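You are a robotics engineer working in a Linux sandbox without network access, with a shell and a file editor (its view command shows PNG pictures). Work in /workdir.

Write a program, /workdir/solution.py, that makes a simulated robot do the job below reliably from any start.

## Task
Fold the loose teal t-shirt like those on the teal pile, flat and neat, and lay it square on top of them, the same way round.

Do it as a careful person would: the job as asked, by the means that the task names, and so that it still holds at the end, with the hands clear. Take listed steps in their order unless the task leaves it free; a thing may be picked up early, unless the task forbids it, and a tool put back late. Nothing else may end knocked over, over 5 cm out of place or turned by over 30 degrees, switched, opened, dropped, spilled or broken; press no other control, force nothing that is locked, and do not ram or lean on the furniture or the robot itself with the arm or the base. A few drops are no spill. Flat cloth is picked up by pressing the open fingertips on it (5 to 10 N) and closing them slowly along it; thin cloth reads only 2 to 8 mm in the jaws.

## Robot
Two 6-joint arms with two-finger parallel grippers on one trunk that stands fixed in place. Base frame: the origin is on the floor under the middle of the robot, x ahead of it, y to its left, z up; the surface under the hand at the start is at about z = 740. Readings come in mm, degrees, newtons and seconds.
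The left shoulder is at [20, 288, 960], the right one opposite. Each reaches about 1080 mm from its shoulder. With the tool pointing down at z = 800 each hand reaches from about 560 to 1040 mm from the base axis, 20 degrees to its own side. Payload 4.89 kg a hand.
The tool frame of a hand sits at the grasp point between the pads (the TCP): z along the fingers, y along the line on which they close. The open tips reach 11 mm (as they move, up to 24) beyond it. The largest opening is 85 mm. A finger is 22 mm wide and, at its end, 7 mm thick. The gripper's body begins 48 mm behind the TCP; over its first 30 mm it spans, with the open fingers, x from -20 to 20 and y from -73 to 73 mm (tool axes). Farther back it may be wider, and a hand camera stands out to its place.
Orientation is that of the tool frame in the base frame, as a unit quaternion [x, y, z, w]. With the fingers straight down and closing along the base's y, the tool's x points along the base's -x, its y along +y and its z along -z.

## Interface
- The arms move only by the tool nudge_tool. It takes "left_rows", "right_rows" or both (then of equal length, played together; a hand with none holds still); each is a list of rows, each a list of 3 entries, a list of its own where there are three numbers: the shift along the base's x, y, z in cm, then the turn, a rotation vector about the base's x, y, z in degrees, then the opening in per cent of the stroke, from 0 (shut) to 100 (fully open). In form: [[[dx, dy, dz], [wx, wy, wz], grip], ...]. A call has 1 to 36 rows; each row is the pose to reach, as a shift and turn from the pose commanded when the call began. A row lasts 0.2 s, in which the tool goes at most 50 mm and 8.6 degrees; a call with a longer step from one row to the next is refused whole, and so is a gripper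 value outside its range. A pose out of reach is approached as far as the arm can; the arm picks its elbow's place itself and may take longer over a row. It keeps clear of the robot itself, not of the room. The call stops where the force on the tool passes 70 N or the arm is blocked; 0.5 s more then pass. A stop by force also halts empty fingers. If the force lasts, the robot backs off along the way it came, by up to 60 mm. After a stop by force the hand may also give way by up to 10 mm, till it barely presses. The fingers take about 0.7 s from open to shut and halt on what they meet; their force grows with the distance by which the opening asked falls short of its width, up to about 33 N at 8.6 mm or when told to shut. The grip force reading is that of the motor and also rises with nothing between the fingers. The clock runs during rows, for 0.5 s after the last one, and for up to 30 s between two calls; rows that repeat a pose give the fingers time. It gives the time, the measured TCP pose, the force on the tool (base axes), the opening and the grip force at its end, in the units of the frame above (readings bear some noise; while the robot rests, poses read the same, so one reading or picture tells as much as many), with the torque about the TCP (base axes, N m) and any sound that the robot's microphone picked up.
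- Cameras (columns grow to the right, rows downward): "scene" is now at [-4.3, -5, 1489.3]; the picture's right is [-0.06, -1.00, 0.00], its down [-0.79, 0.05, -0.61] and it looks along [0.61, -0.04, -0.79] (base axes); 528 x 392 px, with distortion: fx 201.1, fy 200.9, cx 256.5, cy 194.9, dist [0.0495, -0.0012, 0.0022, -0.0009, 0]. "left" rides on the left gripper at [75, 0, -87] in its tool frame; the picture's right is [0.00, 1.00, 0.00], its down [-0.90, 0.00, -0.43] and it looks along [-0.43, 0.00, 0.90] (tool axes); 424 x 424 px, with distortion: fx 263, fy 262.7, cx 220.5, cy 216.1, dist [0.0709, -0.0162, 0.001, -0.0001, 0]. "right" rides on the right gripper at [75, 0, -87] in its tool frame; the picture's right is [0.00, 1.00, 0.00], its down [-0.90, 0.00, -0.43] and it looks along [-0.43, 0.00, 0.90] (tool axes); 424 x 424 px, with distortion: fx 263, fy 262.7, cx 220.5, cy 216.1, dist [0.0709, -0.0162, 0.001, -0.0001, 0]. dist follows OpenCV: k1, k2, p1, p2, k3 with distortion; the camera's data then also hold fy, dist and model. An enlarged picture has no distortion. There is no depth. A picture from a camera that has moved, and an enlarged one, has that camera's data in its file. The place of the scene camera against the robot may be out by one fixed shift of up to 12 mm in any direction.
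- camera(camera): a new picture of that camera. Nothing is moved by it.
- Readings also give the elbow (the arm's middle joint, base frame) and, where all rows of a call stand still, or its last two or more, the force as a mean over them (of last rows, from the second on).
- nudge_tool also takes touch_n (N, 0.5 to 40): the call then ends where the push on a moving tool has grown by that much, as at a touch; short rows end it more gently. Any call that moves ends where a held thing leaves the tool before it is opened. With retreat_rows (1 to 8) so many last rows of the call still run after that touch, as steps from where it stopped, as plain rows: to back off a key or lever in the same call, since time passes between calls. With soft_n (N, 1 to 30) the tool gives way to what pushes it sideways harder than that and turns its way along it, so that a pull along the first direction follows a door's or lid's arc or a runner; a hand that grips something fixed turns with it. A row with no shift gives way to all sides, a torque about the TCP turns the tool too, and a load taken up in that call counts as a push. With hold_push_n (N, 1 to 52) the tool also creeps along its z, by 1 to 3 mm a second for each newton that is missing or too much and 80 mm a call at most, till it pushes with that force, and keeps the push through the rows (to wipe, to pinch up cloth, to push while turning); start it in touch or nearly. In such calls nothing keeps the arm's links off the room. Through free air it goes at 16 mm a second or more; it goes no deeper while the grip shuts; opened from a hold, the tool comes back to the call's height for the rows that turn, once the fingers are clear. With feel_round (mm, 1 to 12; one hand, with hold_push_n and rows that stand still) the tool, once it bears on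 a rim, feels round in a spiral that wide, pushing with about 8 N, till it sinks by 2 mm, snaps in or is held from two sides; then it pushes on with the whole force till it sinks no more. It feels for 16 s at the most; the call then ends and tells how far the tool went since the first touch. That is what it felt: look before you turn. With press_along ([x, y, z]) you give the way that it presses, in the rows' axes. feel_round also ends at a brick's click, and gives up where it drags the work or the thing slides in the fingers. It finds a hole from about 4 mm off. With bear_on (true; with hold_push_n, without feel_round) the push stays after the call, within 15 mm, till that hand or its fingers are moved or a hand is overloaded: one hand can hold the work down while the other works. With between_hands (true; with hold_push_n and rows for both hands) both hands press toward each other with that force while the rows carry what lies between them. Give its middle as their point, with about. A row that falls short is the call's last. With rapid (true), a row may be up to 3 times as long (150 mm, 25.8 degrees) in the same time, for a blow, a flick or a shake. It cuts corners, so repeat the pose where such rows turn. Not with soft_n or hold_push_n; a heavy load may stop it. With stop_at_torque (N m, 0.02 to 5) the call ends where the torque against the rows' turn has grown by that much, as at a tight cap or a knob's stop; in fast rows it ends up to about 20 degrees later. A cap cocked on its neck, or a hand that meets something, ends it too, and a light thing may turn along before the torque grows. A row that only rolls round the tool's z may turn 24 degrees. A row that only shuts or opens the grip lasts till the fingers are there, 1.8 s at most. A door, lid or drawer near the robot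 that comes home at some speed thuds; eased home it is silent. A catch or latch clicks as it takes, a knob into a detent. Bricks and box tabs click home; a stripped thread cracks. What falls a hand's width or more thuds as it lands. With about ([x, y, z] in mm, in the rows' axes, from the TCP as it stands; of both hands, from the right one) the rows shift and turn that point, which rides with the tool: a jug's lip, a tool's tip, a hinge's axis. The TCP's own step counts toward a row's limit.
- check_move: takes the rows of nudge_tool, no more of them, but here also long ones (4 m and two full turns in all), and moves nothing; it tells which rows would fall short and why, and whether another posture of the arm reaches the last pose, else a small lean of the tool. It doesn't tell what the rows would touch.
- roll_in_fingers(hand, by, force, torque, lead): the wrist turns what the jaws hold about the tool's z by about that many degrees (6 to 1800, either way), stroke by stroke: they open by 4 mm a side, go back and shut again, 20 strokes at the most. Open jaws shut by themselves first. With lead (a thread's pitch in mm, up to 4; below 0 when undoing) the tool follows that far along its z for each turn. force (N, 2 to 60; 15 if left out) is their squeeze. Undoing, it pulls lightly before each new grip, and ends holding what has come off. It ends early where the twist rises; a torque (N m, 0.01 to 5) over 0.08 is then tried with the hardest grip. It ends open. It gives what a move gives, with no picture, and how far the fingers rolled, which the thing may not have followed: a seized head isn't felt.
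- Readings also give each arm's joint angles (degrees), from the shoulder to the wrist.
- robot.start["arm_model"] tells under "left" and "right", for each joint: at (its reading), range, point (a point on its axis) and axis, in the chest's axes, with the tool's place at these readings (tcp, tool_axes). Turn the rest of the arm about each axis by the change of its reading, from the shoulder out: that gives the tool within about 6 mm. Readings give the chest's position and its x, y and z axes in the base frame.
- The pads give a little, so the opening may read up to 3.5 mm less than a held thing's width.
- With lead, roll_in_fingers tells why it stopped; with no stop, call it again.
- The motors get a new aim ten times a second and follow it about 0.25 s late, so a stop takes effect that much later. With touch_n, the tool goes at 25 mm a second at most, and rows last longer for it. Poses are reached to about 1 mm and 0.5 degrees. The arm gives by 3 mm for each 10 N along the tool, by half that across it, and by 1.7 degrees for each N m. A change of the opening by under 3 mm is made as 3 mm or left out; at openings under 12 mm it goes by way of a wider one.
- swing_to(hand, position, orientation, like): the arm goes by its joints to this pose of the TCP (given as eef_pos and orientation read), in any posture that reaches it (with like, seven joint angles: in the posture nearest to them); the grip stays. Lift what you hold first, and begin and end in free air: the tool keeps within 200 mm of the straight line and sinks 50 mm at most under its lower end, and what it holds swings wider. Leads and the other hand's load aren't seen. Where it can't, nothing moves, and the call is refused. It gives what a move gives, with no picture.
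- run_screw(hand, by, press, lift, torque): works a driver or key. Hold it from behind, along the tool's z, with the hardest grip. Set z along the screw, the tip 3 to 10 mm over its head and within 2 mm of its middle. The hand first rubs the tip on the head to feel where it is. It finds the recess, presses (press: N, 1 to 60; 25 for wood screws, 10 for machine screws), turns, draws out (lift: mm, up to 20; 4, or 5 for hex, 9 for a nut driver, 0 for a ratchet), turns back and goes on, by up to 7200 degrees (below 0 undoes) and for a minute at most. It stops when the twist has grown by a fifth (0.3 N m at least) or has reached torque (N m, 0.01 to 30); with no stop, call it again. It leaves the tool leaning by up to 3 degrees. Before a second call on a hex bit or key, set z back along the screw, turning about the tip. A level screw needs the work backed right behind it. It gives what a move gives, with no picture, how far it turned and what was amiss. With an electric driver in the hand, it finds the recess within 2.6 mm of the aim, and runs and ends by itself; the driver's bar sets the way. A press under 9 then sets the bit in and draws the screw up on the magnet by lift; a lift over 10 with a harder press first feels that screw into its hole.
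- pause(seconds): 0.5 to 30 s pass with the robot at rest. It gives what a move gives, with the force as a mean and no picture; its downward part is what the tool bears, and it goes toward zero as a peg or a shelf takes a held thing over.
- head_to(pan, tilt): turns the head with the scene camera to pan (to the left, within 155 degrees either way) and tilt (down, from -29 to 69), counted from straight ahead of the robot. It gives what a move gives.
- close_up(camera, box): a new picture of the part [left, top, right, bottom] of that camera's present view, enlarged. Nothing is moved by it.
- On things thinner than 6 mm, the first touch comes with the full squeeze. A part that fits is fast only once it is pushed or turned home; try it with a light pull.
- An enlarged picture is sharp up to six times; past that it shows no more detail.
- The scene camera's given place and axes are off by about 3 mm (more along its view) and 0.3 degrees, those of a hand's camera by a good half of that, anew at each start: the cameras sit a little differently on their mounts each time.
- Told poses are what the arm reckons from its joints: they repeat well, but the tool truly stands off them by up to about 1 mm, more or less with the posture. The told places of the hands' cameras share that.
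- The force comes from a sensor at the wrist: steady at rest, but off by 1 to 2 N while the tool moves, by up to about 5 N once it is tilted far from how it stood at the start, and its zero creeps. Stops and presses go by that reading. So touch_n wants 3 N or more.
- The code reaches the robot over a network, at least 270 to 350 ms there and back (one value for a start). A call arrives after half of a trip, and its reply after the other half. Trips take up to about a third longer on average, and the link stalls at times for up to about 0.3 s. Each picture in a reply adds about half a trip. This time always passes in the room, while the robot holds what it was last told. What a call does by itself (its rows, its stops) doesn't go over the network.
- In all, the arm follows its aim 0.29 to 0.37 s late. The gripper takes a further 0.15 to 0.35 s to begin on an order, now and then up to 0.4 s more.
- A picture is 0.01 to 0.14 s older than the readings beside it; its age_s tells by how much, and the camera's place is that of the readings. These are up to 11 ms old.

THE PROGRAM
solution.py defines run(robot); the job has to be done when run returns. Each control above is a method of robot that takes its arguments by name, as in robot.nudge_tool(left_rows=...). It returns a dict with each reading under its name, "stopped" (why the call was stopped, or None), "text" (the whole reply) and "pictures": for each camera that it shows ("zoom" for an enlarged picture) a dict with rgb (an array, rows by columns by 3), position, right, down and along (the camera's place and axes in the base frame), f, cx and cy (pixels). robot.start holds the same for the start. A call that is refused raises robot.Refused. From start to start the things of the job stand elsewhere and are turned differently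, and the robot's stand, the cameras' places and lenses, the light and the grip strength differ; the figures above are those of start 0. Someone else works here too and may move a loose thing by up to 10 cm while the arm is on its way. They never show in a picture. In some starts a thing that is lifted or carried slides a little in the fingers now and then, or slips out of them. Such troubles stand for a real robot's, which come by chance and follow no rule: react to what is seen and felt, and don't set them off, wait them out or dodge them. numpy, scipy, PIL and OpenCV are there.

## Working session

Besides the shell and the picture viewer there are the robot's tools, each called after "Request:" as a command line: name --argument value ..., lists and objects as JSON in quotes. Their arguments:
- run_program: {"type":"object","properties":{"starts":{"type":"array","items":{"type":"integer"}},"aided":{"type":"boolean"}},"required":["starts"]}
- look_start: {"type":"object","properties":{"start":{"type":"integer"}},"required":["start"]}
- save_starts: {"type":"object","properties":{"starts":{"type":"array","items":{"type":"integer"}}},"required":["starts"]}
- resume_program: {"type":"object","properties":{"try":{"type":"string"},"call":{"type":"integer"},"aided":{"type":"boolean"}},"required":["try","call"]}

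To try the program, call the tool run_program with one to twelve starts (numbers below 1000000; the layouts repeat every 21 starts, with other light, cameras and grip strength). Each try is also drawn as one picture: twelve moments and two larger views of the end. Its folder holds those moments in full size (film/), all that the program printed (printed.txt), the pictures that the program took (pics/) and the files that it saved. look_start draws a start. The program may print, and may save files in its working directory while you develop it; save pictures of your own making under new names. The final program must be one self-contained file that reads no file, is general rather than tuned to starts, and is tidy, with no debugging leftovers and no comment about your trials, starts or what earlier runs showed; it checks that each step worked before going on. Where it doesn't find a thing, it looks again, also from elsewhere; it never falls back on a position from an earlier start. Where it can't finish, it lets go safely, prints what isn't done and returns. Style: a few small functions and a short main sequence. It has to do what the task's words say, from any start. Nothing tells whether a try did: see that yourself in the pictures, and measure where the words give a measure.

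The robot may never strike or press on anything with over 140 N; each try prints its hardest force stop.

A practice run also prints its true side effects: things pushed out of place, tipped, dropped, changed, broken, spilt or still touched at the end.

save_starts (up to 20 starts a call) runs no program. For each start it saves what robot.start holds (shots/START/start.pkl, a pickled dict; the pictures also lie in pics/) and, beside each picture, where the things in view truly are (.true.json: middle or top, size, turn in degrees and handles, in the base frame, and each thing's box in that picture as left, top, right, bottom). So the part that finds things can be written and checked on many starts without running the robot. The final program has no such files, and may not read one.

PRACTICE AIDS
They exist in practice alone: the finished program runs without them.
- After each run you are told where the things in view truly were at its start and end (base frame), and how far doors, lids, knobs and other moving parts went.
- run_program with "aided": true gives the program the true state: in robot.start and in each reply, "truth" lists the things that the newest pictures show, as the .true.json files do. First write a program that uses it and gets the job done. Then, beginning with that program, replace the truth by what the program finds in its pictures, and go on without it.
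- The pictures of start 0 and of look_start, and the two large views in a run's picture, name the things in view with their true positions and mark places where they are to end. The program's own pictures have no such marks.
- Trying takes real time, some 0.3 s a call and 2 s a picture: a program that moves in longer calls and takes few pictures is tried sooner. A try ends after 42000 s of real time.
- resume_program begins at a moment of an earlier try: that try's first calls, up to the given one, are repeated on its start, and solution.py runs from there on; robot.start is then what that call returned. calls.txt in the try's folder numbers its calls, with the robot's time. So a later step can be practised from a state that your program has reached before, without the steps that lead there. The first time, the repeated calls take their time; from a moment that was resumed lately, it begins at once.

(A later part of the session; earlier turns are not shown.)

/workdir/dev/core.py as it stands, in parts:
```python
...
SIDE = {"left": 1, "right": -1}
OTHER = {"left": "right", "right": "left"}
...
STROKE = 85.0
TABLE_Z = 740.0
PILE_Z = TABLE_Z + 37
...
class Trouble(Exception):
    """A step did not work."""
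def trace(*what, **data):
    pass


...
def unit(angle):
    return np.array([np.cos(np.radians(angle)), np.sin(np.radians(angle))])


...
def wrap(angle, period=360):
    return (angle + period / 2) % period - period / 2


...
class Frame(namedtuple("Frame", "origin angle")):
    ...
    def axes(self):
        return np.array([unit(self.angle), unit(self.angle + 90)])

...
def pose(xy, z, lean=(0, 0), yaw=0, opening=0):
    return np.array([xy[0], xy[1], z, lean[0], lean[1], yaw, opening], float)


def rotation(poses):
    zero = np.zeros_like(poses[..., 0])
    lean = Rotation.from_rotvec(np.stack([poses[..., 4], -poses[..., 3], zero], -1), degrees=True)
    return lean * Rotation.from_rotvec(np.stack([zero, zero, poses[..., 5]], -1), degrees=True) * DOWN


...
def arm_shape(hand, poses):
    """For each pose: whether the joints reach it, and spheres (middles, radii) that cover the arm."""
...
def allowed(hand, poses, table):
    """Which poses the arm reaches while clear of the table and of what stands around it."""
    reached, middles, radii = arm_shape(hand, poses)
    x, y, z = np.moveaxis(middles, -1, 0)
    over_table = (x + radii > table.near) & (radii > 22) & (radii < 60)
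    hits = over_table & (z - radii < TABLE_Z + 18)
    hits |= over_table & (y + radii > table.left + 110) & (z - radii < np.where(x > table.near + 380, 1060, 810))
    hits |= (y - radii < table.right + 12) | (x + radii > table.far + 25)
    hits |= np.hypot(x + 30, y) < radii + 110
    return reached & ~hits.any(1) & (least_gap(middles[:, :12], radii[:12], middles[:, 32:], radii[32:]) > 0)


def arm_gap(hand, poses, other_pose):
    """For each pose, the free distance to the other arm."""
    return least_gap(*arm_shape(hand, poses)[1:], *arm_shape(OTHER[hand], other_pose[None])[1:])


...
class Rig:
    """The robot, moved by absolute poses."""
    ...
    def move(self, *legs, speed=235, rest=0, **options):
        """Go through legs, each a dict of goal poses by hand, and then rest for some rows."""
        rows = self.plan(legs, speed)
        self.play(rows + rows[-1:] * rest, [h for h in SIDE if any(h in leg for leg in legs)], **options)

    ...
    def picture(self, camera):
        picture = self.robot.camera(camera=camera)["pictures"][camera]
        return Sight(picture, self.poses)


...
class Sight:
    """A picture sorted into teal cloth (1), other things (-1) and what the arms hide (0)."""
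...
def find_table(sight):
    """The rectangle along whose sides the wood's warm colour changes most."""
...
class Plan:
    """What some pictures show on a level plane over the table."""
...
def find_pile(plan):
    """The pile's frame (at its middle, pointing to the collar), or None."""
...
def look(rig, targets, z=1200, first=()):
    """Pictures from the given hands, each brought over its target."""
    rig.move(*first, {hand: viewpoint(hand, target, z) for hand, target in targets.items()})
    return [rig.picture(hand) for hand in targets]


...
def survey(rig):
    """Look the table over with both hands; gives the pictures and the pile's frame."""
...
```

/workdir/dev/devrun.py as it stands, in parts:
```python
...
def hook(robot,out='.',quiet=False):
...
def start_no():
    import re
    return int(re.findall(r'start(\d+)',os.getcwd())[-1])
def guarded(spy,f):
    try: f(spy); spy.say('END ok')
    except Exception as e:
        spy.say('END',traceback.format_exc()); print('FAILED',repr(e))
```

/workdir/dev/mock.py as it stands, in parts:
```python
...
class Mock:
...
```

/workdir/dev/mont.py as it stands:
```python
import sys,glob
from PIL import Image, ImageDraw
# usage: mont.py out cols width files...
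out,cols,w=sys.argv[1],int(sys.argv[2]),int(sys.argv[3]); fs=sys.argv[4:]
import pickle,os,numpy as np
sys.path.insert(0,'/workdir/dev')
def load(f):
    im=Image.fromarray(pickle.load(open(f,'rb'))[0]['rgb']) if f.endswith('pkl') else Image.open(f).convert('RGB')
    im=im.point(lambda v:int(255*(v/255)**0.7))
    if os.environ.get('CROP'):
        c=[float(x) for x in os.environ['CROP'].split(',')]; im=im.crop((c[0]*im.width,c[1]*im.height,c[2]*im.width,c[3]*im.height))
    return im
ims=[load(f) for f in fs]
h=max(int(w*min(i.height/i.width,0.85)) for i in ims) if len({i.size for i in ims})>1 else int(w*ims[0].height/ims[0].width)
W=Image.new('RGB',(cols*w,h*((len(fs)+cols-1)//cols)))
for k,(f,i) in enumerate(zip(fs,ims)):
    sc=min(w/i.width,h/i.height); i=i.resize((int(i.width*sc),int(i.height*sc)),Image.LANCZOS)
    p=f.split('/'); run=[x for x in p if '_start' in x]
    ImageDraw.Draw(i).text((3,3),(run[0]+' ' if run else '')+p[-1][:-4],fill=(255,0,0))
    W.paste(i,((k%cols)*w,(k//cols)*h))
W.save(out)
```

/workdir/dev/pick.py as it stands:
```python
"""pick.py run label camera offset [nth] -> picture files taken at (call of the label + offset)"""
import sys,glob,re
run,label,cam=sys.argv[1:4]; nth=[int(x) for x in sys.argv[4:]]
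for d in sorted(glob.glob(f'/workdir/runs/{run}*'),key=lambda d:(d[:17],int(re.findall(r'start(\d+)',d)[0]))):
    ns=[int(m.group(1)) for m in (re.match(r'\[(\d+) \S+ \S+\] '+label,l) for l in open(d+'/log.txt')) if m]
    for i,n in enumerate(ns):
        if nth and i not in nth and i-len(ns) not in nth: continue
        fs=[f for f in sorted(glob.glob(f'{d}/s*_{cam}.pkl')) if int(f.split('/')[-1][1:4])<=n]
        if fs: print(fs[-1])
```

```bash
cd /workdir/dev; python3 - <<'E'
import re,ast,numpy as np
for s in (1,14,30,38):
    L=open(f'/workdir/runs/006_start{s}/log.txt').read().split('\n')
    for i,l in enumerate(L):
        if re.search(r'\] (lifted|over)$',l):
            h=re.findall(r'[lr](\[[-\d, ]+\]) w([\d.]+)',L[i-1]); P=[np.array(ast.literal_eval(x[0])[:3]) for x in h]
            T=ast.literal_eval(L[i+1].split(' T ')[1]); u=(P[0]-P[1])/np.linalg.norm(P[0]-P[1]); n=np.cross(u,[0,0,1]); m=(P[0]+P[1])/2
            f=lambda p:[int(round(v)) for v in ((p-m)@n,(p-m)@u,(p-m)[2])]
            print(s,l.split()[-1],'span',round(np.linalg.norm(P[0]-P[1])),[x[1] for x in h],'H1,H2,S2,S1',[f(np.array(p)) for p in T['own_corners']],'neck',f(np.array(T['neck'])))
E
cd ..; CROP=0.35,0.2,0.8,0.6 python3 dev/mont.py /tmp/c.png 4 480 $(python3 dev/pick.py 006 over scene);  CROP=0.35,0.35,0.7,0.8 python3 dev/mont.py /tmp/d.png 4 480 $(python3 dev/pick.py 006 lifted scene); python3 -c "
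import cv2,numpy as np
cv2.imwrite('/tmp/a.png',np.vstack([cv2.imread('/tmp/c.png'),cv2.imread('/tmp/d.png')]))"; ls runs/006_start1/film
```

```text
1 lifted span 266 ['6.7', '8.7'] H1,H2,S2,S1 [[10, 159, -348], [-13, -109, -306], [2, 4, -206], [16, 19, -210]] neck [20, -17, -310]
1 over span 265 ['6.4', '8.1'] H1,H2,S2,S1 [[46, 114, -320], [5, -125, -312], [23, -14, -220], [19, 28, -184]] neck [30, -1, -294]
14 lifted span 267 ['7.7', '7.0'] H1,H2,S2,S1 [[-3, 129, -350], [-25, -119, -315], [-19, 14, -221], [9, 8, -182]] neck [16, 0, -318]
14 over span 265 ['7.0', '6.7'] H1,H2,S2,S1 [[-22, 81, -332], [8, -195, -303], [-1, -74, -244], [12, 0, -165]] neck [31, -14, -307]
30 lifted span 247 ['7.3', '6.9'] H1,H2,S2,S1 [[-8, 116, -334], [-22, -93, -320], [18, 60, -226], [-10, -14, -198]] neck [23, 16, -343]
30 over span 247 ['6.3', '5.6'] H1,H2,S2,S1 [[-22, 104, -324], [4, -186, -306], [22, -31, -264], [-3, -15, -206]] neck [37, 3, -336]
38 lifted span 259 ['7.3', '7.6'] H1,H2,S2,S1 [[-3, 122, -330], [-18, -98, -348], [19, -8, -226], [15, 5, -210]] neck [11, 0, -310]
38 over span 258 ['6.9', '7.3'] H1,H2,S2,S1 [[-4, 72, -293], [-16, -98, -354], [13, -40, -240], [-19, 34, -178]] neck [-13, 13, -292]
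00_0s.png
01_14s.png
02_28s.png
03_37s.png
04_56s.png
05_70s.png
06_93s.png
07_105s.png
08_126s.png
09_140s.png
10_157s.png
11_159s.png
```

View /tmp/a.png

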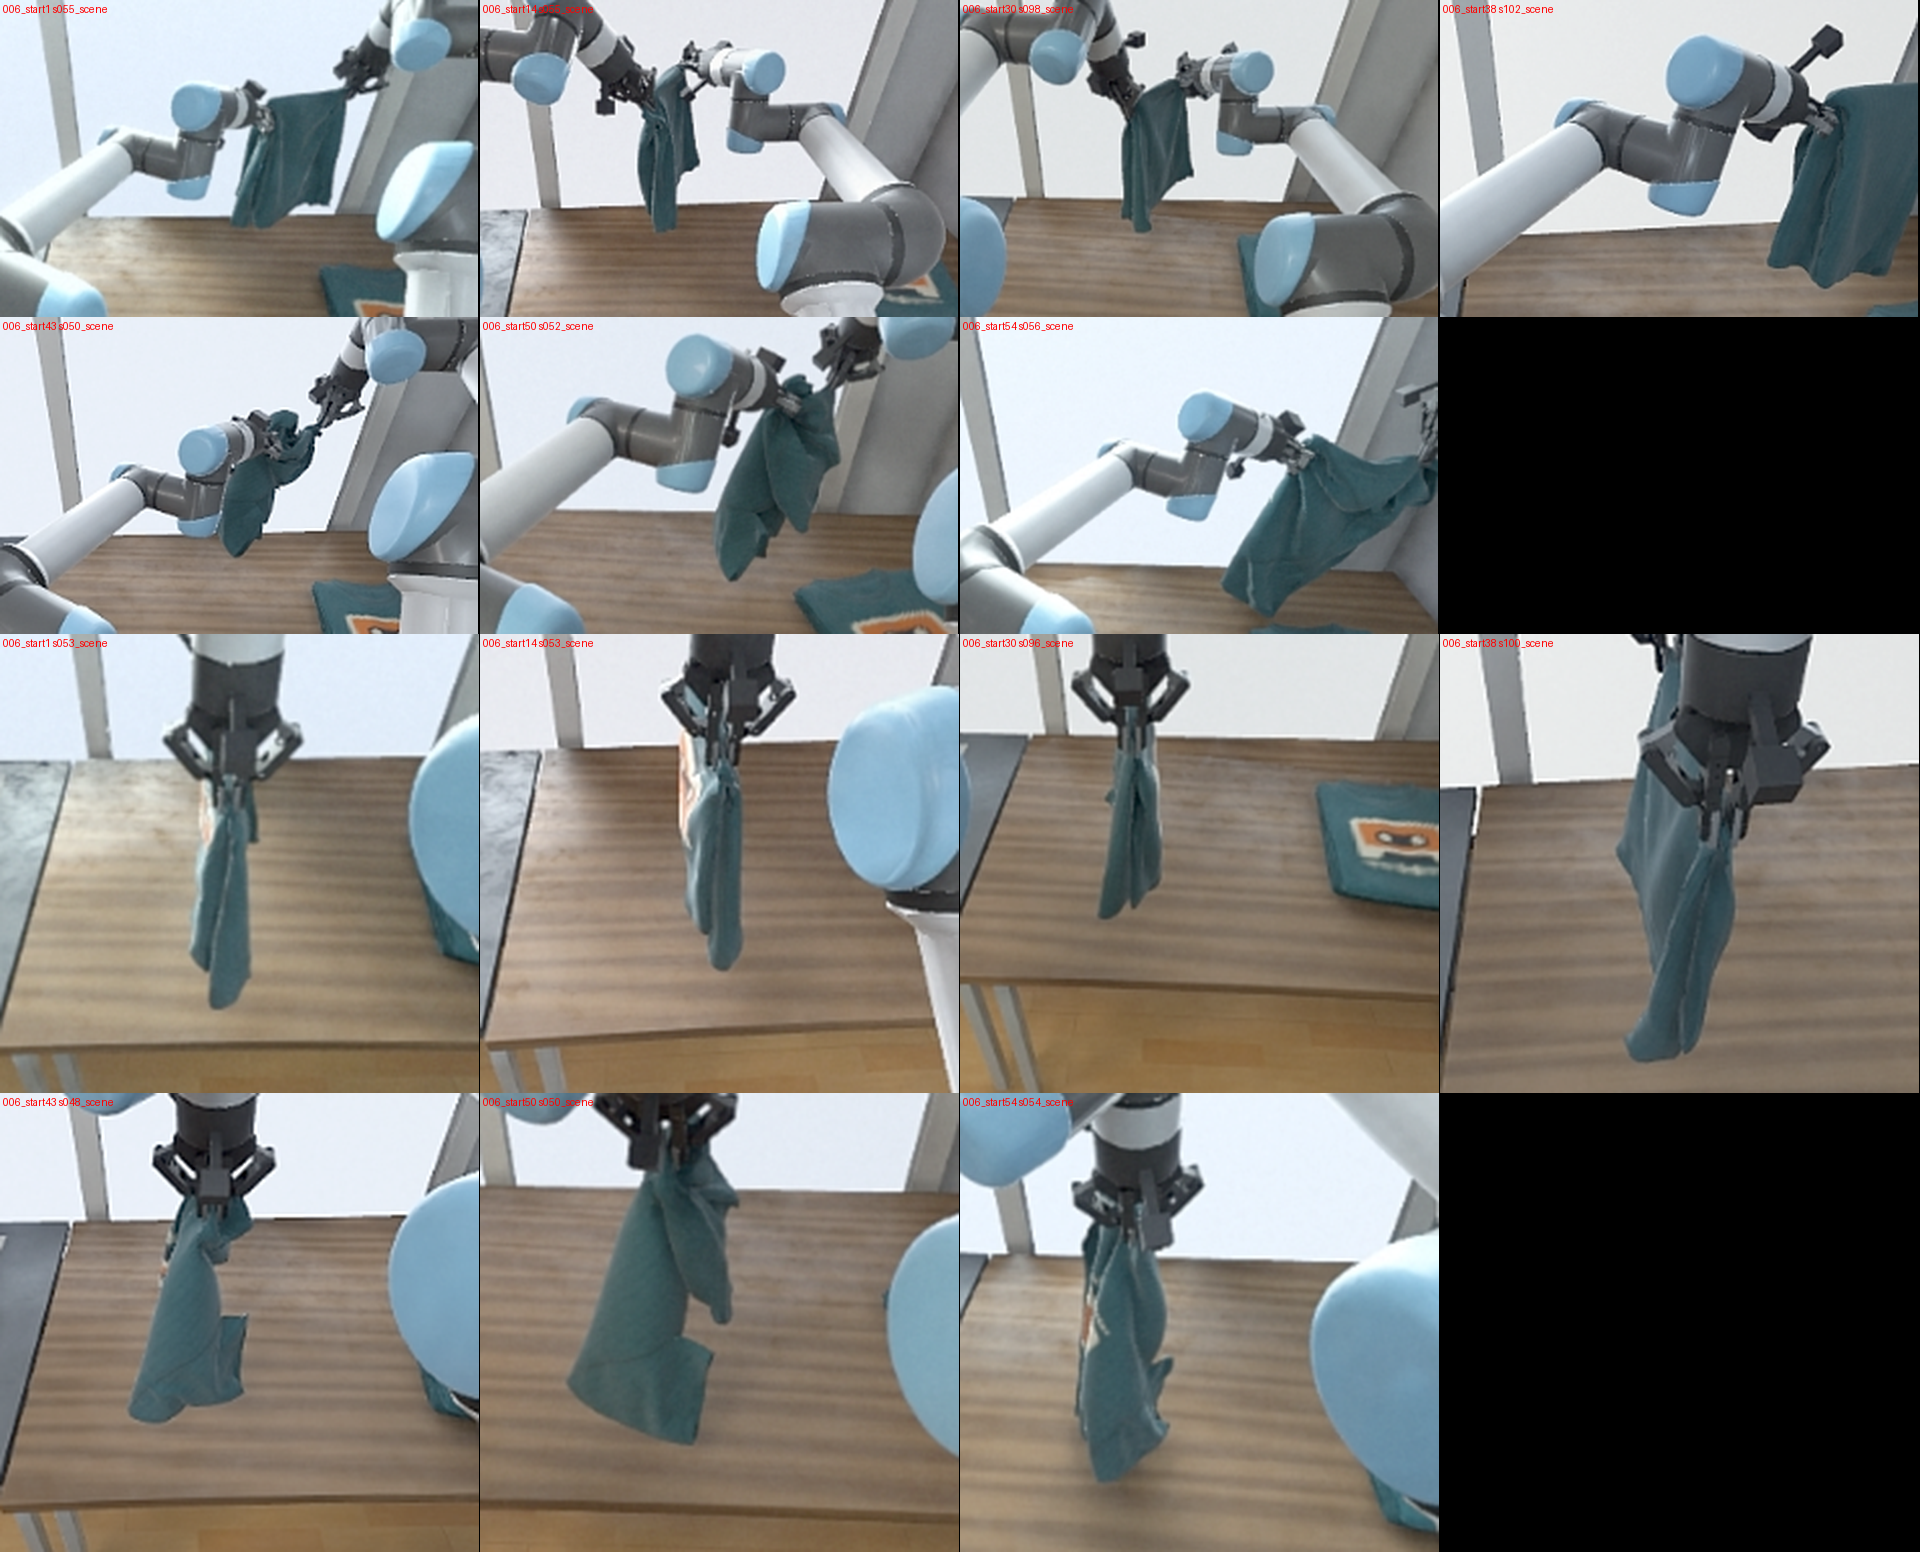

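```bash
cd /workdir/dev; cat edit.py; cp core.py core_v6.py
cat > exp1.py <<'E'
import core
from core import *
def look_at_pile(rig, origin, first=()):
    for shift in ([-20, 0], [-70, 50], [40, 50]):
        sights = look(rig, {"right": origin + shift}, 1200, first)
        pile, first = find_pile(Plan(sights, rig.table, PILE_Z)), ()
        if pile:
            return pile
    raise Trouble("the pile is not in sight")
def push_pile(rig, pile, axis, distance, tilts):
    way = pile.angle + 90 * axis + 180 * (distance < 0)
    face = pile.origin - unit(way) * (186, 143)[axis]
    for tilt in tilts:
        for hand in ("right", "left"):
            for yaw in sorted((wrap(way), wrap(way + 180)), key=abs):
                size = 11 * (np.cos(np.radians(tilt)) + abs(np.sin(np.radians(tilt))))
                path = np.array([pose(face + unit(way) * (along - size), TABLE_Z + size + height, tilt * unit(way), yaw, STROKE)
                                 for along, height in ((-38, 110), (-38, 5), (abs(distance), 5), (abs(distance) - 25, 5), (abs(distance) - 25, 110))])
                if allowed(hand, path, rig.table).all() and (arm_gap(hand, path, rig.poses[OTHER[hand]]) > 25).all():
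                    core.trace('push',axis,distance,hand,tilt,yaw)
                    rig.move({hand: path[0]}, {hand: path[1]})
                    rig.move({hand: path[2]}, speed=80)
                    rig.picture('scene')
                    return [{hand: p} for p in path[3:]]
    core.trace('cannot push',axis,distance); return []
def run(robot):
    rig = Rig(robot)
    rig.table = find_table(Sight(robot.start["pictures"]["scene"], rig.poses))
    sights, pile = survey(rig)
    def say():
        robot.say('   P',[(t['centre'],t['yaw'],t['tilt']) for t in robot.truth if 'folded' in t['name']])
    say()
    for axis,d,tilts in ((0,-70,(30,20,10,0,-10,-20,-30)),(1,30,(30,20,10,0,-10)),(1,-30,(30,20,10,0)),(0,70,(30,20,10,0,-10,-20))):
        pile=look_at_pile(rig,pile.origin+d*pile.axes[axis],push_pile(rig,pile,axis,d,tilts)); say()
E
cat > ../solution.py <<'E'
import sys; sys.path.insert(0,'/workdir/dev')
import core, devrun, exp1
def run(robot):
    spy=devrun.hook(robot)
    devrun.guarded(spy,exp1.run)
E
python3 - <<'E'
import mock,devrun,exp1,os
for s in (1,5,8,9,10,14,17):
    out=f'/tmp/mock/p{s}'; os.makedirs(out,exist_ok=True)
    spy=devrun.hook(mock.Mock(s,0),out,quiet=True); spy.truth=[]; devrun.guarded(spy,exp1.run); print(s,spy.clock); os.system(f'grep push {out}/log.txt')
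E
grep -h "pinch {" -A2 ../runs/006_start{14,30,38,23}/log.txt | grep -v pinch | cut -c1-150 | awk 'NR%3==2'
```

```text
import re
class Src:
    def __init__(s,p='/workdir/dev/core.py'): s.p=p; s.s=open(p).read()
    def func(s,name,new):
        m=re.search(r'^def %s\(.*?(?=^(def |class |# ---|[A-Z_]+ = )|\Z)'%name,s.s,re.S|re.M)
        s.s=s.s[:m.start()]+(new.strip('\n')+'\n\n\n' if new.strip() else '')+s.s[m.end():]
    def method(s,name,new):
        m=re.search(r'^    def %s\(.*?\n(?=\n    def |\n    @|\n\n\S)'%name,s.s,re.S|re.M)
        s.s=s.s[:m.start()]+new.strip('\n')+'\n'+s.s[m.end():]
    def sub(s,a,b,n=1):
        assert s.s.count(a)==n,(s.s.count(a),a); s.s=s.s.replace(a,b)
    def save(s): open(s.p,'w').write(s.s.rstrip('\n')+'\n')
[3 2s 0] push 0 -70 right 0 -9.02
[8 14s 0] push 1 30 right 10 81.02
[13 25s 1] push 1 -30 right 30 81.06
[18 36s 1] push 0 70 right 20 -8.96
[3 2s 0] push 0 -70 right 20 -5.05
[8 14s 0] cannot push 1 30
[10 16s 1] push 1 -30 right 30 84.97
[15 29s 1] push 0 70 right -10 -4.99
[3 2s 0] push 0 -70 right -10 15.07
[8 14s 0] cannot push 1 30
[10 16s 1] push 1 -30 right 30 -75.06
[15 28s 1] push 0 70 right 30 14.95
[3 2s 0] push 0 -70 right -30 -5.06
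[8 14s 0] push 1 30 right 0 84.91
[13 26s 1] push 1 -30 right 30 84.96
[18 38s 1] push 0 70 right 30 -4.98
[3 2s 0] push 0 -70 right 0 7.91
[8 14s 0] push 1 30 right -10 -82.11
[13 26s 1] push 1 -30 right 30 -82.08
[18 37s 1] push 0 70 right 30 7.97
[3 2s 0] push 0 -70 right -30 -14.12
[8 15s 0] push 1 30 right -10 -103.98
[13 27s 1] push 1 -30 right 30 76.00
[18 39s 1] push 0 70 right 30 -14.05
[3 2s 0] push 0 -70 right 30 11.86
[8 14s 0] push 1 30 right 0 -78.09
[13 25s 1] push 1 -30 right 30 -78.01
[18 36s 1] push 0 70 right 30 11.97
1 47.0
5 39.49999999999999
8 38.3
9 48.800000000000004
10 47.6
14 49.2
17 47.0
[35 94s 3530]   . l[829, 237, 767, 0, 0, 88] w2.6 F[-0.8, -0.5, 7.8] r[942, -266, 766, 0, 0, 88] w3.5 F[0.4, 0.2, 7.0]
[43 118s 4351]   . l[495, 247, 770, 6, -1, -2] w4.8 F[-0.6, -1.5, 6.0] r[745, 237, 769, 18, -1, -3] w7.7 F[-1.2, -0.6, 6.9]
[51 141s 5334]   . l[479, -101, 772, 0, 0, -2] w7.7 F[-0.8, -1.4, 7.1] r[746, -111, 771, 0, 0, -3] w8.0 F[-0.2, -1.6, 7.9]
[67 164s 6890]   . l[772, 330, 766, 0, 0, 87] w5.0 F[-1.1, -0.7, 6.8] r[735, -276, 767, 0, 0, 87] w4.0 F[-1.0, 0.1, 6.4]
[78 196s 7457]   . l[970, 195, 768, 7, -17, -68] w3.3 F[-2.0, -1.2, 6.8] r[871, -289, 766, 0, 0, -88] w4.3 F[-1.0, -0.6, 5.9]
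[86 219s 7951]   . l[766, -276, 769, 30, -4, -7] w7.3 F[-2.7, 1.0, 7.1] r[528, -289, 769, 12, 1, 3] w4.3 F[-1.6, -0.4, 7.5]
[94 247s 8539]   . l[766, 51, 772, 0, 0, 3] w7.9 F[-1.3, 1.1, 7.0] r[519, 41, 769, 0, 0, 3] w6.9 F[-0.9, 1.8, 6.8]
[71 180s 6902]   . l[628, 162, 766, 0, 0, 88] w4.3 F[-1.1, 0.6, 6.9] r[602, -462, 767, 0, 0, 88] w3.3 F[-0.1, 0.3, 6.9]
[82 214s 7570]   . l[828, 14, 766, 0, 0, -89] w3.3 F[0.7, -0.3, 5.9] r[708, -489, 767, 0, 0, -89] w5.0 F[-1.1, 0.5, 6.7]
[90 238s 8095]   . l[384, -463, 770, -28, -23, 40] w4.3 F[1.4, 2.3, 7.5] r[635, -469, 770, -18, 0, 0] w7.9 F[1.2, -0.5, 7.5]
[98 268s 8778]   . l[633, -119, 773, 0, 0, 0] w7.6 F[0.0, -1.3, 6.7] r[374, -118, 772, 0, 1, 0] w7.9 F[-0.2, 1.4, 7.1]
[59 142s 5878]   . l[612, 558, 767, 0, 0, 90] w3.6 F[-1.0, -0.7, 7.1] r[608, -68, 767, 0, 0, 90] w4.0 F[0.4, 0.1, 6.4]
[70 174s 6741]   . l[816, 410, 767, 0, 0, -87] w3.2 F[-0.9, -0.2, 6.6] r[716, -79, 766, 0, 0, -87] w2.8 F[-1.7, -0.9, 6.4]
```

```bash
cd /workdir; head -1 runs/006_start0/log.txt; tail -22 runs/006_start0/log.txt | head -9 | cut -c1-330; python3 dev/mont.py /tmp/a.png 3 640 runs/006_start0/film/1[01]* $(ls runs/006_start0/s*scene.pkl | tail -1)
```

```text
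[0 0s 0] table (131.14519, Table(near=190, far=900, right=-760, left=450))
[27 65s 2573] hanging 646.85
[27 65s 2573]     T {'centre': [648, 55, 1123], 'corners': [[650, 428, 1355], [641, -281, 1223], [670, -268, 1070], [653, 426, 1347]], 'top_z': 1361.0, 'own_corners': [[653, 421, 1339], [656, 405, 944], [625, -117, 794], [666, -79, 1110]], 'lies_open': 0.09, 'neck': [650, -257, 1146]}
[28 68s 2667]   . l[887, 410, 1352, 34, 29, -90] w4.3 F[-1.8, -1.1, -2.0] r[890, -236, 1288, 33, 0, -90] w3.6 F[0.0, 2.5, 0.8] !! stops so far: 1, the hardest at 118 N stopped in row 8 (left hand): the force on the tool passed its limit at 118 N (the readings are from after the stop); the commanded pose is now the measured one
[28 68s 2667] END Traceback (most recent call last):
  File "/workdir/dev/devrun.py", line 55, in guarded
    try: f(spy); spy.say('END ok')
         ~^^^^^
  File "/workdir/dev/core.py", line 916, in run
    plan, frame = lay_face_down(rig, holds, middle, pile)
```

View /tmp/a.png

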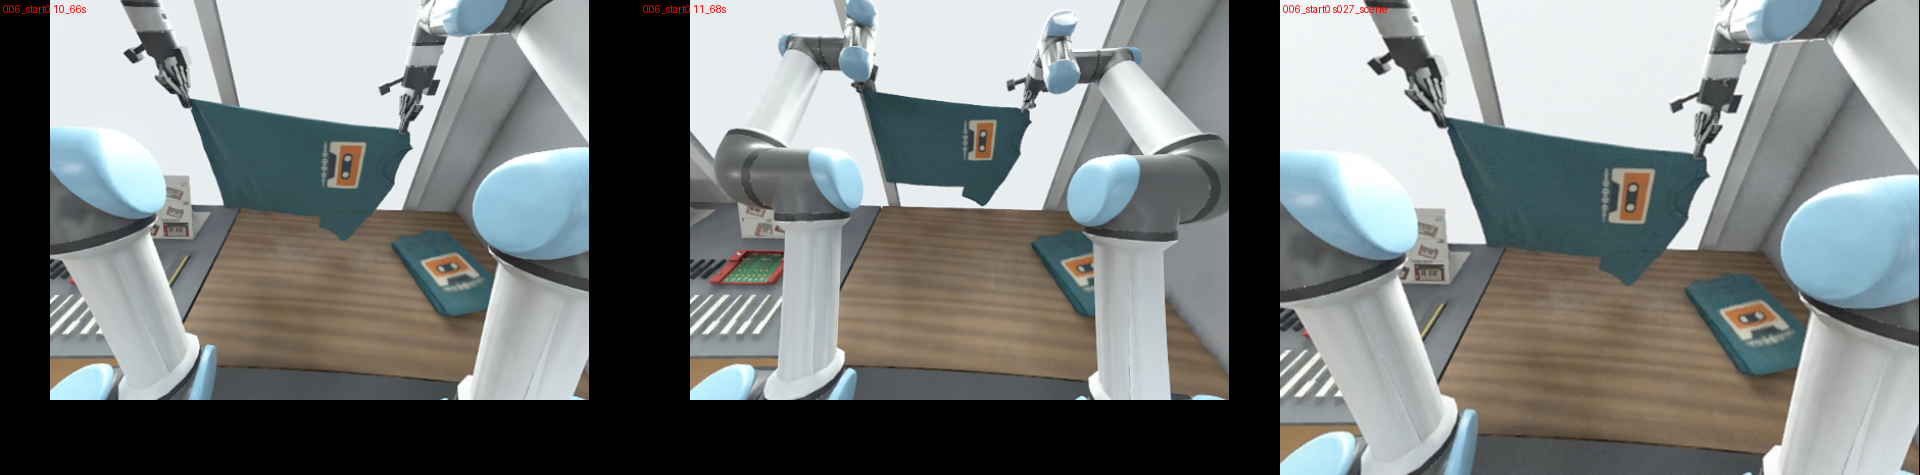

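```bash
cd /workdir; grep -h '!!' runs/006*/log.txt | sed 's/.*!!//' | cut -c1-300 | sed 's/[0-9.]\+/N/g' | sort | uniq -c; sed -i 's/(x + radii > table.far + 25)/(x + radii > table.far - 15)/' dev/core.py
cat >> dev/exp1.py <<'E'
def checks(robot,seed):
    import pickle
    rig = Rig(robot); rng=np.random.default_rng(seed); out=[]
    rig.table = find_table(Sight(robot.start["pictures"]["scene"], rig.poses))
    hand=('left','right')[seed%2]; s=SIDE[hand]
    rig.move({hand:pose((600,250*s),950,opening=85),OTHER[hand]:pose((600,-450*s),1100,opening=85)})
    now=rig.poses[hand]
    while len(out)<500:
        p=pose((rng.uniform(200,560),s*rng.uniform(-560,720)),rng.choice([780,820,rng.uniform(780,1300)]),rng.uniform(0,65)*unit(rng.uniform(-180,180)),rng.uniform(-110,110),85)
        path=now+(p-now)*np.linspace(0,1,12)[:,None]
        if not arm_shape(hand,path)[0].all(): continue
        try: t=robot.check_move(**{hand+'_rows':[[((p[:3]-now[:3])/10).tolist(),(rotation(p)*rotation(now).inv()).as_rotvec(degrees=True).tolist(),100]]})['text']
        except robot.Refused as e: t='REFUSED '+str(e)
        out.append((hand,now,p,rig.poses[OTHER[hand]],t))
    pickle.dump(out,open('checks.pkl','wb'))
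E
cat > solution.py <<'E'
import sys; sys.path.insert(0,'/workdir/dev')
import core, devrun, exp1
def run(robot):
    spy=devrun.hook(robot); n=devrun.start_no()
    devrun.guarded(spy,exp1.run if n<21 else lambda r:exp1.checks(r,n))
E
```

```text
      1  left hand out of reach, approached as far as the arm can: row N (row N: the arm would meet the robot's body; short by N mm and N degrees)
      4  stopped in row N (right hand): the force on the tool changed by as much as was asked; the commanded pose now lies on the row's line, as far along as the tool got
      1  stops so far: N, the hardest at N N stopped in row N (left hand): the force on the tool passed its limit at N N (the readings are from after the stop); the commanded pose is now the measured one
```

Request:
run_program --starts '[1,8,9,14,17,30,43,50,51]' --aided true

```text
start 1: the program ran to its end; ended at 46 s after 23 calls; force stops 0; side effects: none; picture: runs/007_start1/film.png
truly, at the start (base frame, mm): loose teal t-shirt middle [648.0, -296.0, 781.0], its own corners (two of the hem, then the upper outer ends) [[511.0, -254.0, 742.0], [648.0, -277.0, 741.0], [563.0, -374.0, 743.0], [577.0, -218.0, 741.0]], the middle of its top edge [788.0, -303.0, 749.0], 13% lying open; folded teal t-shirt middle [649.0, -605.0, 769.0], turned -99.0 degrees; folded teal t-shirt middle [665.0, -604.0, 749.0], turned -101.0 degrees
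truly, at the end (base frame, mm): loose teal t-shirt middle [646.0, -320.0, 773.0], its own corners (two of the hem, then the upper outer ends) [[510.0, -253.0, 742.0], [644.0, -302.0, 741.0], [560.0, -401.0, 743.0], [577.0, -218.0, 741.0]], the middle of its top edge [790.0, -304.0, 749.0], 15% lying open; folded teal t-shirt middle [645.0, -604.0, 769.0], turned -96.0 degrees

start 8: the program ran to its end; ended at 35 s after 19 calls; force stops 0; side effects: none; picture: runs/007_start8/film.png
truly, at the start (base frame, mm): loose teal t-shirt middle [776.0, -107.0, 781.0], its own corners (two of the hem, then the upper outer ends) [[669.0, -13.0, 742.0], [784.0, -90.0, 741.0], [667.0, -144.0, 743.0], [744.0, -7.0, 741.0]], the middle of its top edge [901.0, -171.0, 749.0], 13% lying open; folded teal t-shirt middle [749.0, -502.0, 769.0], turned -75.0 degrees; folded teal t-shirt middle [761.0, -492.0, 749.0], turned -77.0 degrees
truly, at the end (base frame, mm): loose teal t-shirt middle [776.0, -107.0, 781.0], its own corners (two of the hem, then the upper outer ends) [[669.0, -13.0, 742.0], [784.0, -90.0, 741.0], [667.0, -144.0, 743.0], [744.0, -7.0, 741.0]], the middle of its top edge [901.0, -171.0, 749.0], 13% lying open; folded teal t-shirt middle [746.0, -525.0, 749.0], turned -74.0 degrees; folded teal t-shirt middle [751.0, -527.0, 769.0], turned -72.0 degrees
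FAILED Trouble('a move was cut short (stopped in row 3 (right hand): the held thing left the tool; the commanded pose is now the measured one)')

start 9: the program ran to its end; ended at 50 s after 23 calls; force stops 0; side effects: none; picture: runs/007_start9/film.png
truly, at the start (base frame, mm): loose teal t-shirt middle [703.0, -138.0, 781.0], its own corners (two of the hem, then the upper outer ends) [[596.0, -44.0, 742.0], [711.0, -122.0, 741.0], [593.0, -174.0, 743.0], [671.0, -38.0, 741.0]], the middle of its top edge [828.0, -203.0, 749.0], 13% lying open; folded teal t-shirt middle [811.0, -473.0, 769.0], turned -95.0 degrees; folded teal t-shirt middle [827.0, -475.0, 749.0], turned -97.0 degrees
truly, at the end (base frame, mm): loose teal t-shirt middle [702.0, -141.0, 778.0], its own corners (two of the hem, then the upper outer ends) [[596.0, -44.0, 742.0], [711.0, -122.0, 741.0], [593.0, -174.0, 742.0], [671.0, -38.0, 741.0]], the middle of its top edge [828.0, -204.0, 750.0], 13% lying open; folded teal t-shirt middle [805.0, -463.0, 769.0], turned -92.0 degrees; folded teal t-shirt middle [805.0, -466.0, 749.0], turned -94.0 degrees

start 14: the program ran to its end; ended at 41 s after 19 calls; force stops 0; side effects: none; picture: runs/007_start14/film.png
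truly, at the start (base frame, mm): loose teal t-shirt middle [716.0, -364.0, 781.0], its own corners (two of the hem, then the upper outer ends) [[588.0, -303.0, 742.0], [719.0, -346.0, 741.0], [621.0, -429.0, 743.0], [658.0, -277.0, 741.0]], the middle of its top edge [854.0, -392.0, 749.0], 13% lying open
truly, at the end (base frame, mm): loose teal t-shirt middle [716.0, -364.0, 781.0], its own corners (two of the hem, then the upper outer ends) [[588.0, -303.0, 742.0], [719.0, -346.0, 741.0], [621.0, -429.0, 743.0], [658.0, -277.0, 741.0]], the middle of its top edge [854.0, -392.0, 749.0], 13% lying open; folded teal t-shirt middle [851.0, -710.0, 749.0], turned -104.0 degrees; folded teal t-shirt middle [854.0, -711.0, 769.0], turned -102.0 degrees
FAILED Trouble('a move was cut short (stopped in row 3 (right hand): the held thing left the tool; the commanded pose is now the measured one)')

start 17: the program ran to its end; ended at 48 s after 23 calls; force stops 0; side effects: none; picture: runs/007_start17/film.png
truly, at the start (base frame, mm): loose teal t-shirt middle [602.0, -391.0, 781.0], its own corners (two of the hem, then the upper outer ends) [[476.0, -324.0, 742.0], [605.0, -373.0, 741.0], [504.0, -452.0, 743.0], [547.0, -301.0, 741.0]], the middle of its top edge [738.0, -424.0, 749.0], 13% lying open; folded teal t-shirt middle [531.0, -759.0, 769.0], turned -78.0 degrees; folded teal t-shirt middle [544.0, -746.0, 749.0], turned -80.0 degrees
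truly, at the end (base frame, mm): loose teal t-shirt middle [602.0, -391.0, 781.0], its own corners (two of the hem, then the upper outer ends) [[476.0, -324.0, 742.0], [605.0, -373.0, 741.0], [504.0, -452.0, 743.0], [547.0, -301.0, 741.0]], the middle of its top edge [738.0, -424.0, 749.0], 13% lying open; folded teal t-shirt middle [526.0, -745.0, 769.0], turned -78.0 degrees

start 30: the program ran to its end; ended at 172 s after 501 calls; force stops 0; side effects: none; picture: runs/007_start30/film.png
truly, at the start (base frame, mm): loose teal t-shirt middle [703.0, -138.0, 781.0], its own corners (two of the hem, then the upper outer ends) [[596.0, -43.0, 742.0], [711.0, -121.0, 741.0], [593.0, -174.0, 743.0], [671.0, -38.0, 741.0]], the middle of its top edge [828.0, -203.0, 749.0], 13% lying open
truly, at the end (base frame, mm): loose teal t-shirt middle [703.0, -138.0, 781.0], its own corners (two of the hem, then the upper outer ends) [[596.0, -43.0, 742.0], [711.0, -121.0, 741.0], [593.0, -174.0, 743.0], [671.0, -38.0, 741.0]], the middle of its top edge [828.0, -203.0, 749.0], 13% lying open; grey key cover middle [765.0, 500.0, 747.0], turned 0.0 degrees; white piano key middle [612.0, 550.0, 746.0], turned -89.0 degrees; folded teal t-shirt middle [811.0, -472.0, 769.0], turned -95.0 degrees; white piano key middle [612.0, 600.0, 746.0], turned -89.0 degrees; folded teal t-shirt middle [827.0, -475.0, 749.0], turned -97.0 degrees

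start 43: the program ran to its end; ended at 181 s after 501 calls; force stops 0; side effects: none; picture: runs/007_start43/film.png
truly, at the start (base frame, mm): loose teal t-shirt middle [648.0, -296.0, 781.0], its own corners (two of the hem, then the upper outer ends) [[511.0, -254.0, 742.0], [648.0, -277.0, 741.0], [563.0, -374.0, 743.0], [577.0, -218.0, 741.0]], the middle of its top edge [788.0, -303.0, 749.0], 13% lying open; folded teal t-shirt middle [649.0, -605.0, 769.0], turned -99.0 degrees; folded teal t-shirt middle [665.0, -604.0, 749.0], turned -101.0 degrees
truly, at the end (base frame, mm): loose teal t-shirt middle [648.0, -296.0, 781.0], its own corners (two of the hem, then the upper outer ends) [[511.0, -254.0, 742.0], [648.0, -277.0, 741.0], [563.0, -374.0, 743.0], [577.0, -218.0, 741.0]], the middle of its top edge [788.0, -303.0, 749.0], 13% lying open; grey key cover middle [665.0, 400.0, 747.0], turned 0.0 degrees; white piano key middle [512.0, 450.0, 746.0], turned -89.0 degrees; white piano key middle [512.0, 500.0, 746.0], turned -89.0 degrees; white piano key middle [512.0, 550.0, 746.0], turned -88.0 degrees; white piano key middle [512.0, 600.0, 746.0], turned -91.0 degrees; folded teal t-shirt middle [649.0, -605.0, 769.0], turned -99.0 degrees; red piano case middle [681.0, 632.0, 766.0], turned -90.0 degrees; folded teal t-shirt middle [665.0, -604.0, 749.0], turned -101.0 degrees; white piano key middle [512.0, 650.0, 746.0], turned -91.0 degrees

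start 50: the program ran to its end; ended at 174 s after 501 calls; force stops 0; side effects: none; picture: runs/007_start50/film.png
truly, at the start (base frame, mm): loose teal t-shirt middle [776.0, -107.0, 781.0], its own corners (two of the hem, then the upper outer ends) [[669.0, -13.0, 742.0], [784.0, -91.0, 741.0], [667.0, -144.0, 743.0], [744.0, -7.0, 741.0]], the middle of its top edge [901.0, -171.0, 749.0], 13% lying open
truly, at the end (base frame, mm): loose teal t-shirt middle [776.0, -107.0, 781.0], its own corners (two of the hem, then the upper outer ends) [[669.0, -13.0, 742.0], [784.0, -91.0, 741.0], [667.0, -144.0, 743.0], [744.0, -7.0, 741.0]], the middle of its top edge [901.0, -171.0, 749.0], 13% lying open; folded teal t-shirt middle [749.0, -503.0, 769.0], turned -75.0 degrees; folded teal t-shirt middle [761.0, -492.0, 749.0], turned -77.0 degrees; grey key cover middle [765.0, 600.0, 747.0], turned 0.0 degrees

start 51: the program ran to its end; ended at 170 s after 501 calls; force stops 0; side effects: none; picture: runs/007_start51/film.png
truly, at the start (base frame, mm): loose teal t-shirt middle [703.0, -138.0, 781.0], its own corners (two of the hem, then the upper outer ends) [[596.0, -43.0, 742.0], [711.0, -121.0, 741.0], [593.0, -174.0, 743.0], [671.0, -38.0, 741.0]], the middle of its top edge [828.0, -203.0, 749.0], 13% lying open
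truly, at the end (base frame, mm): loose teal t-shirt middle [703.0, -138.0, 781.0], its own corners (two of the hem, then the upper outer ends) [[596.0, -43.0, 742.0], [711.0, -121.0, 741.0], [593.0, -174.0, 743.0], [671.0, -38.0, 741.0]], the middle of its top edge [828.0, -203.0, 749.0], 13% lying open; folded teal t-shirt middle [811.0, -472.0, 769.0], turned -95.0 degrees; folded teal t-shirt middle [827.0, -475.0, 749.0], turned -97.0 degrees; white piano key middle [612.0, 550.0, 746.0], turned -89.0 degrees; white piano key middle [612.0, 600.0, 746.0], turned -89.0 degrees; grey key cover middle [765.0, 500.0, 747.0], turned 0.0 degrees; white piano key middle [612.0, 650.0, 746.0], turned -88.0 degrees; white piano key middle [612.0, 700.0, 746.0], turned -91.0 degrees
```

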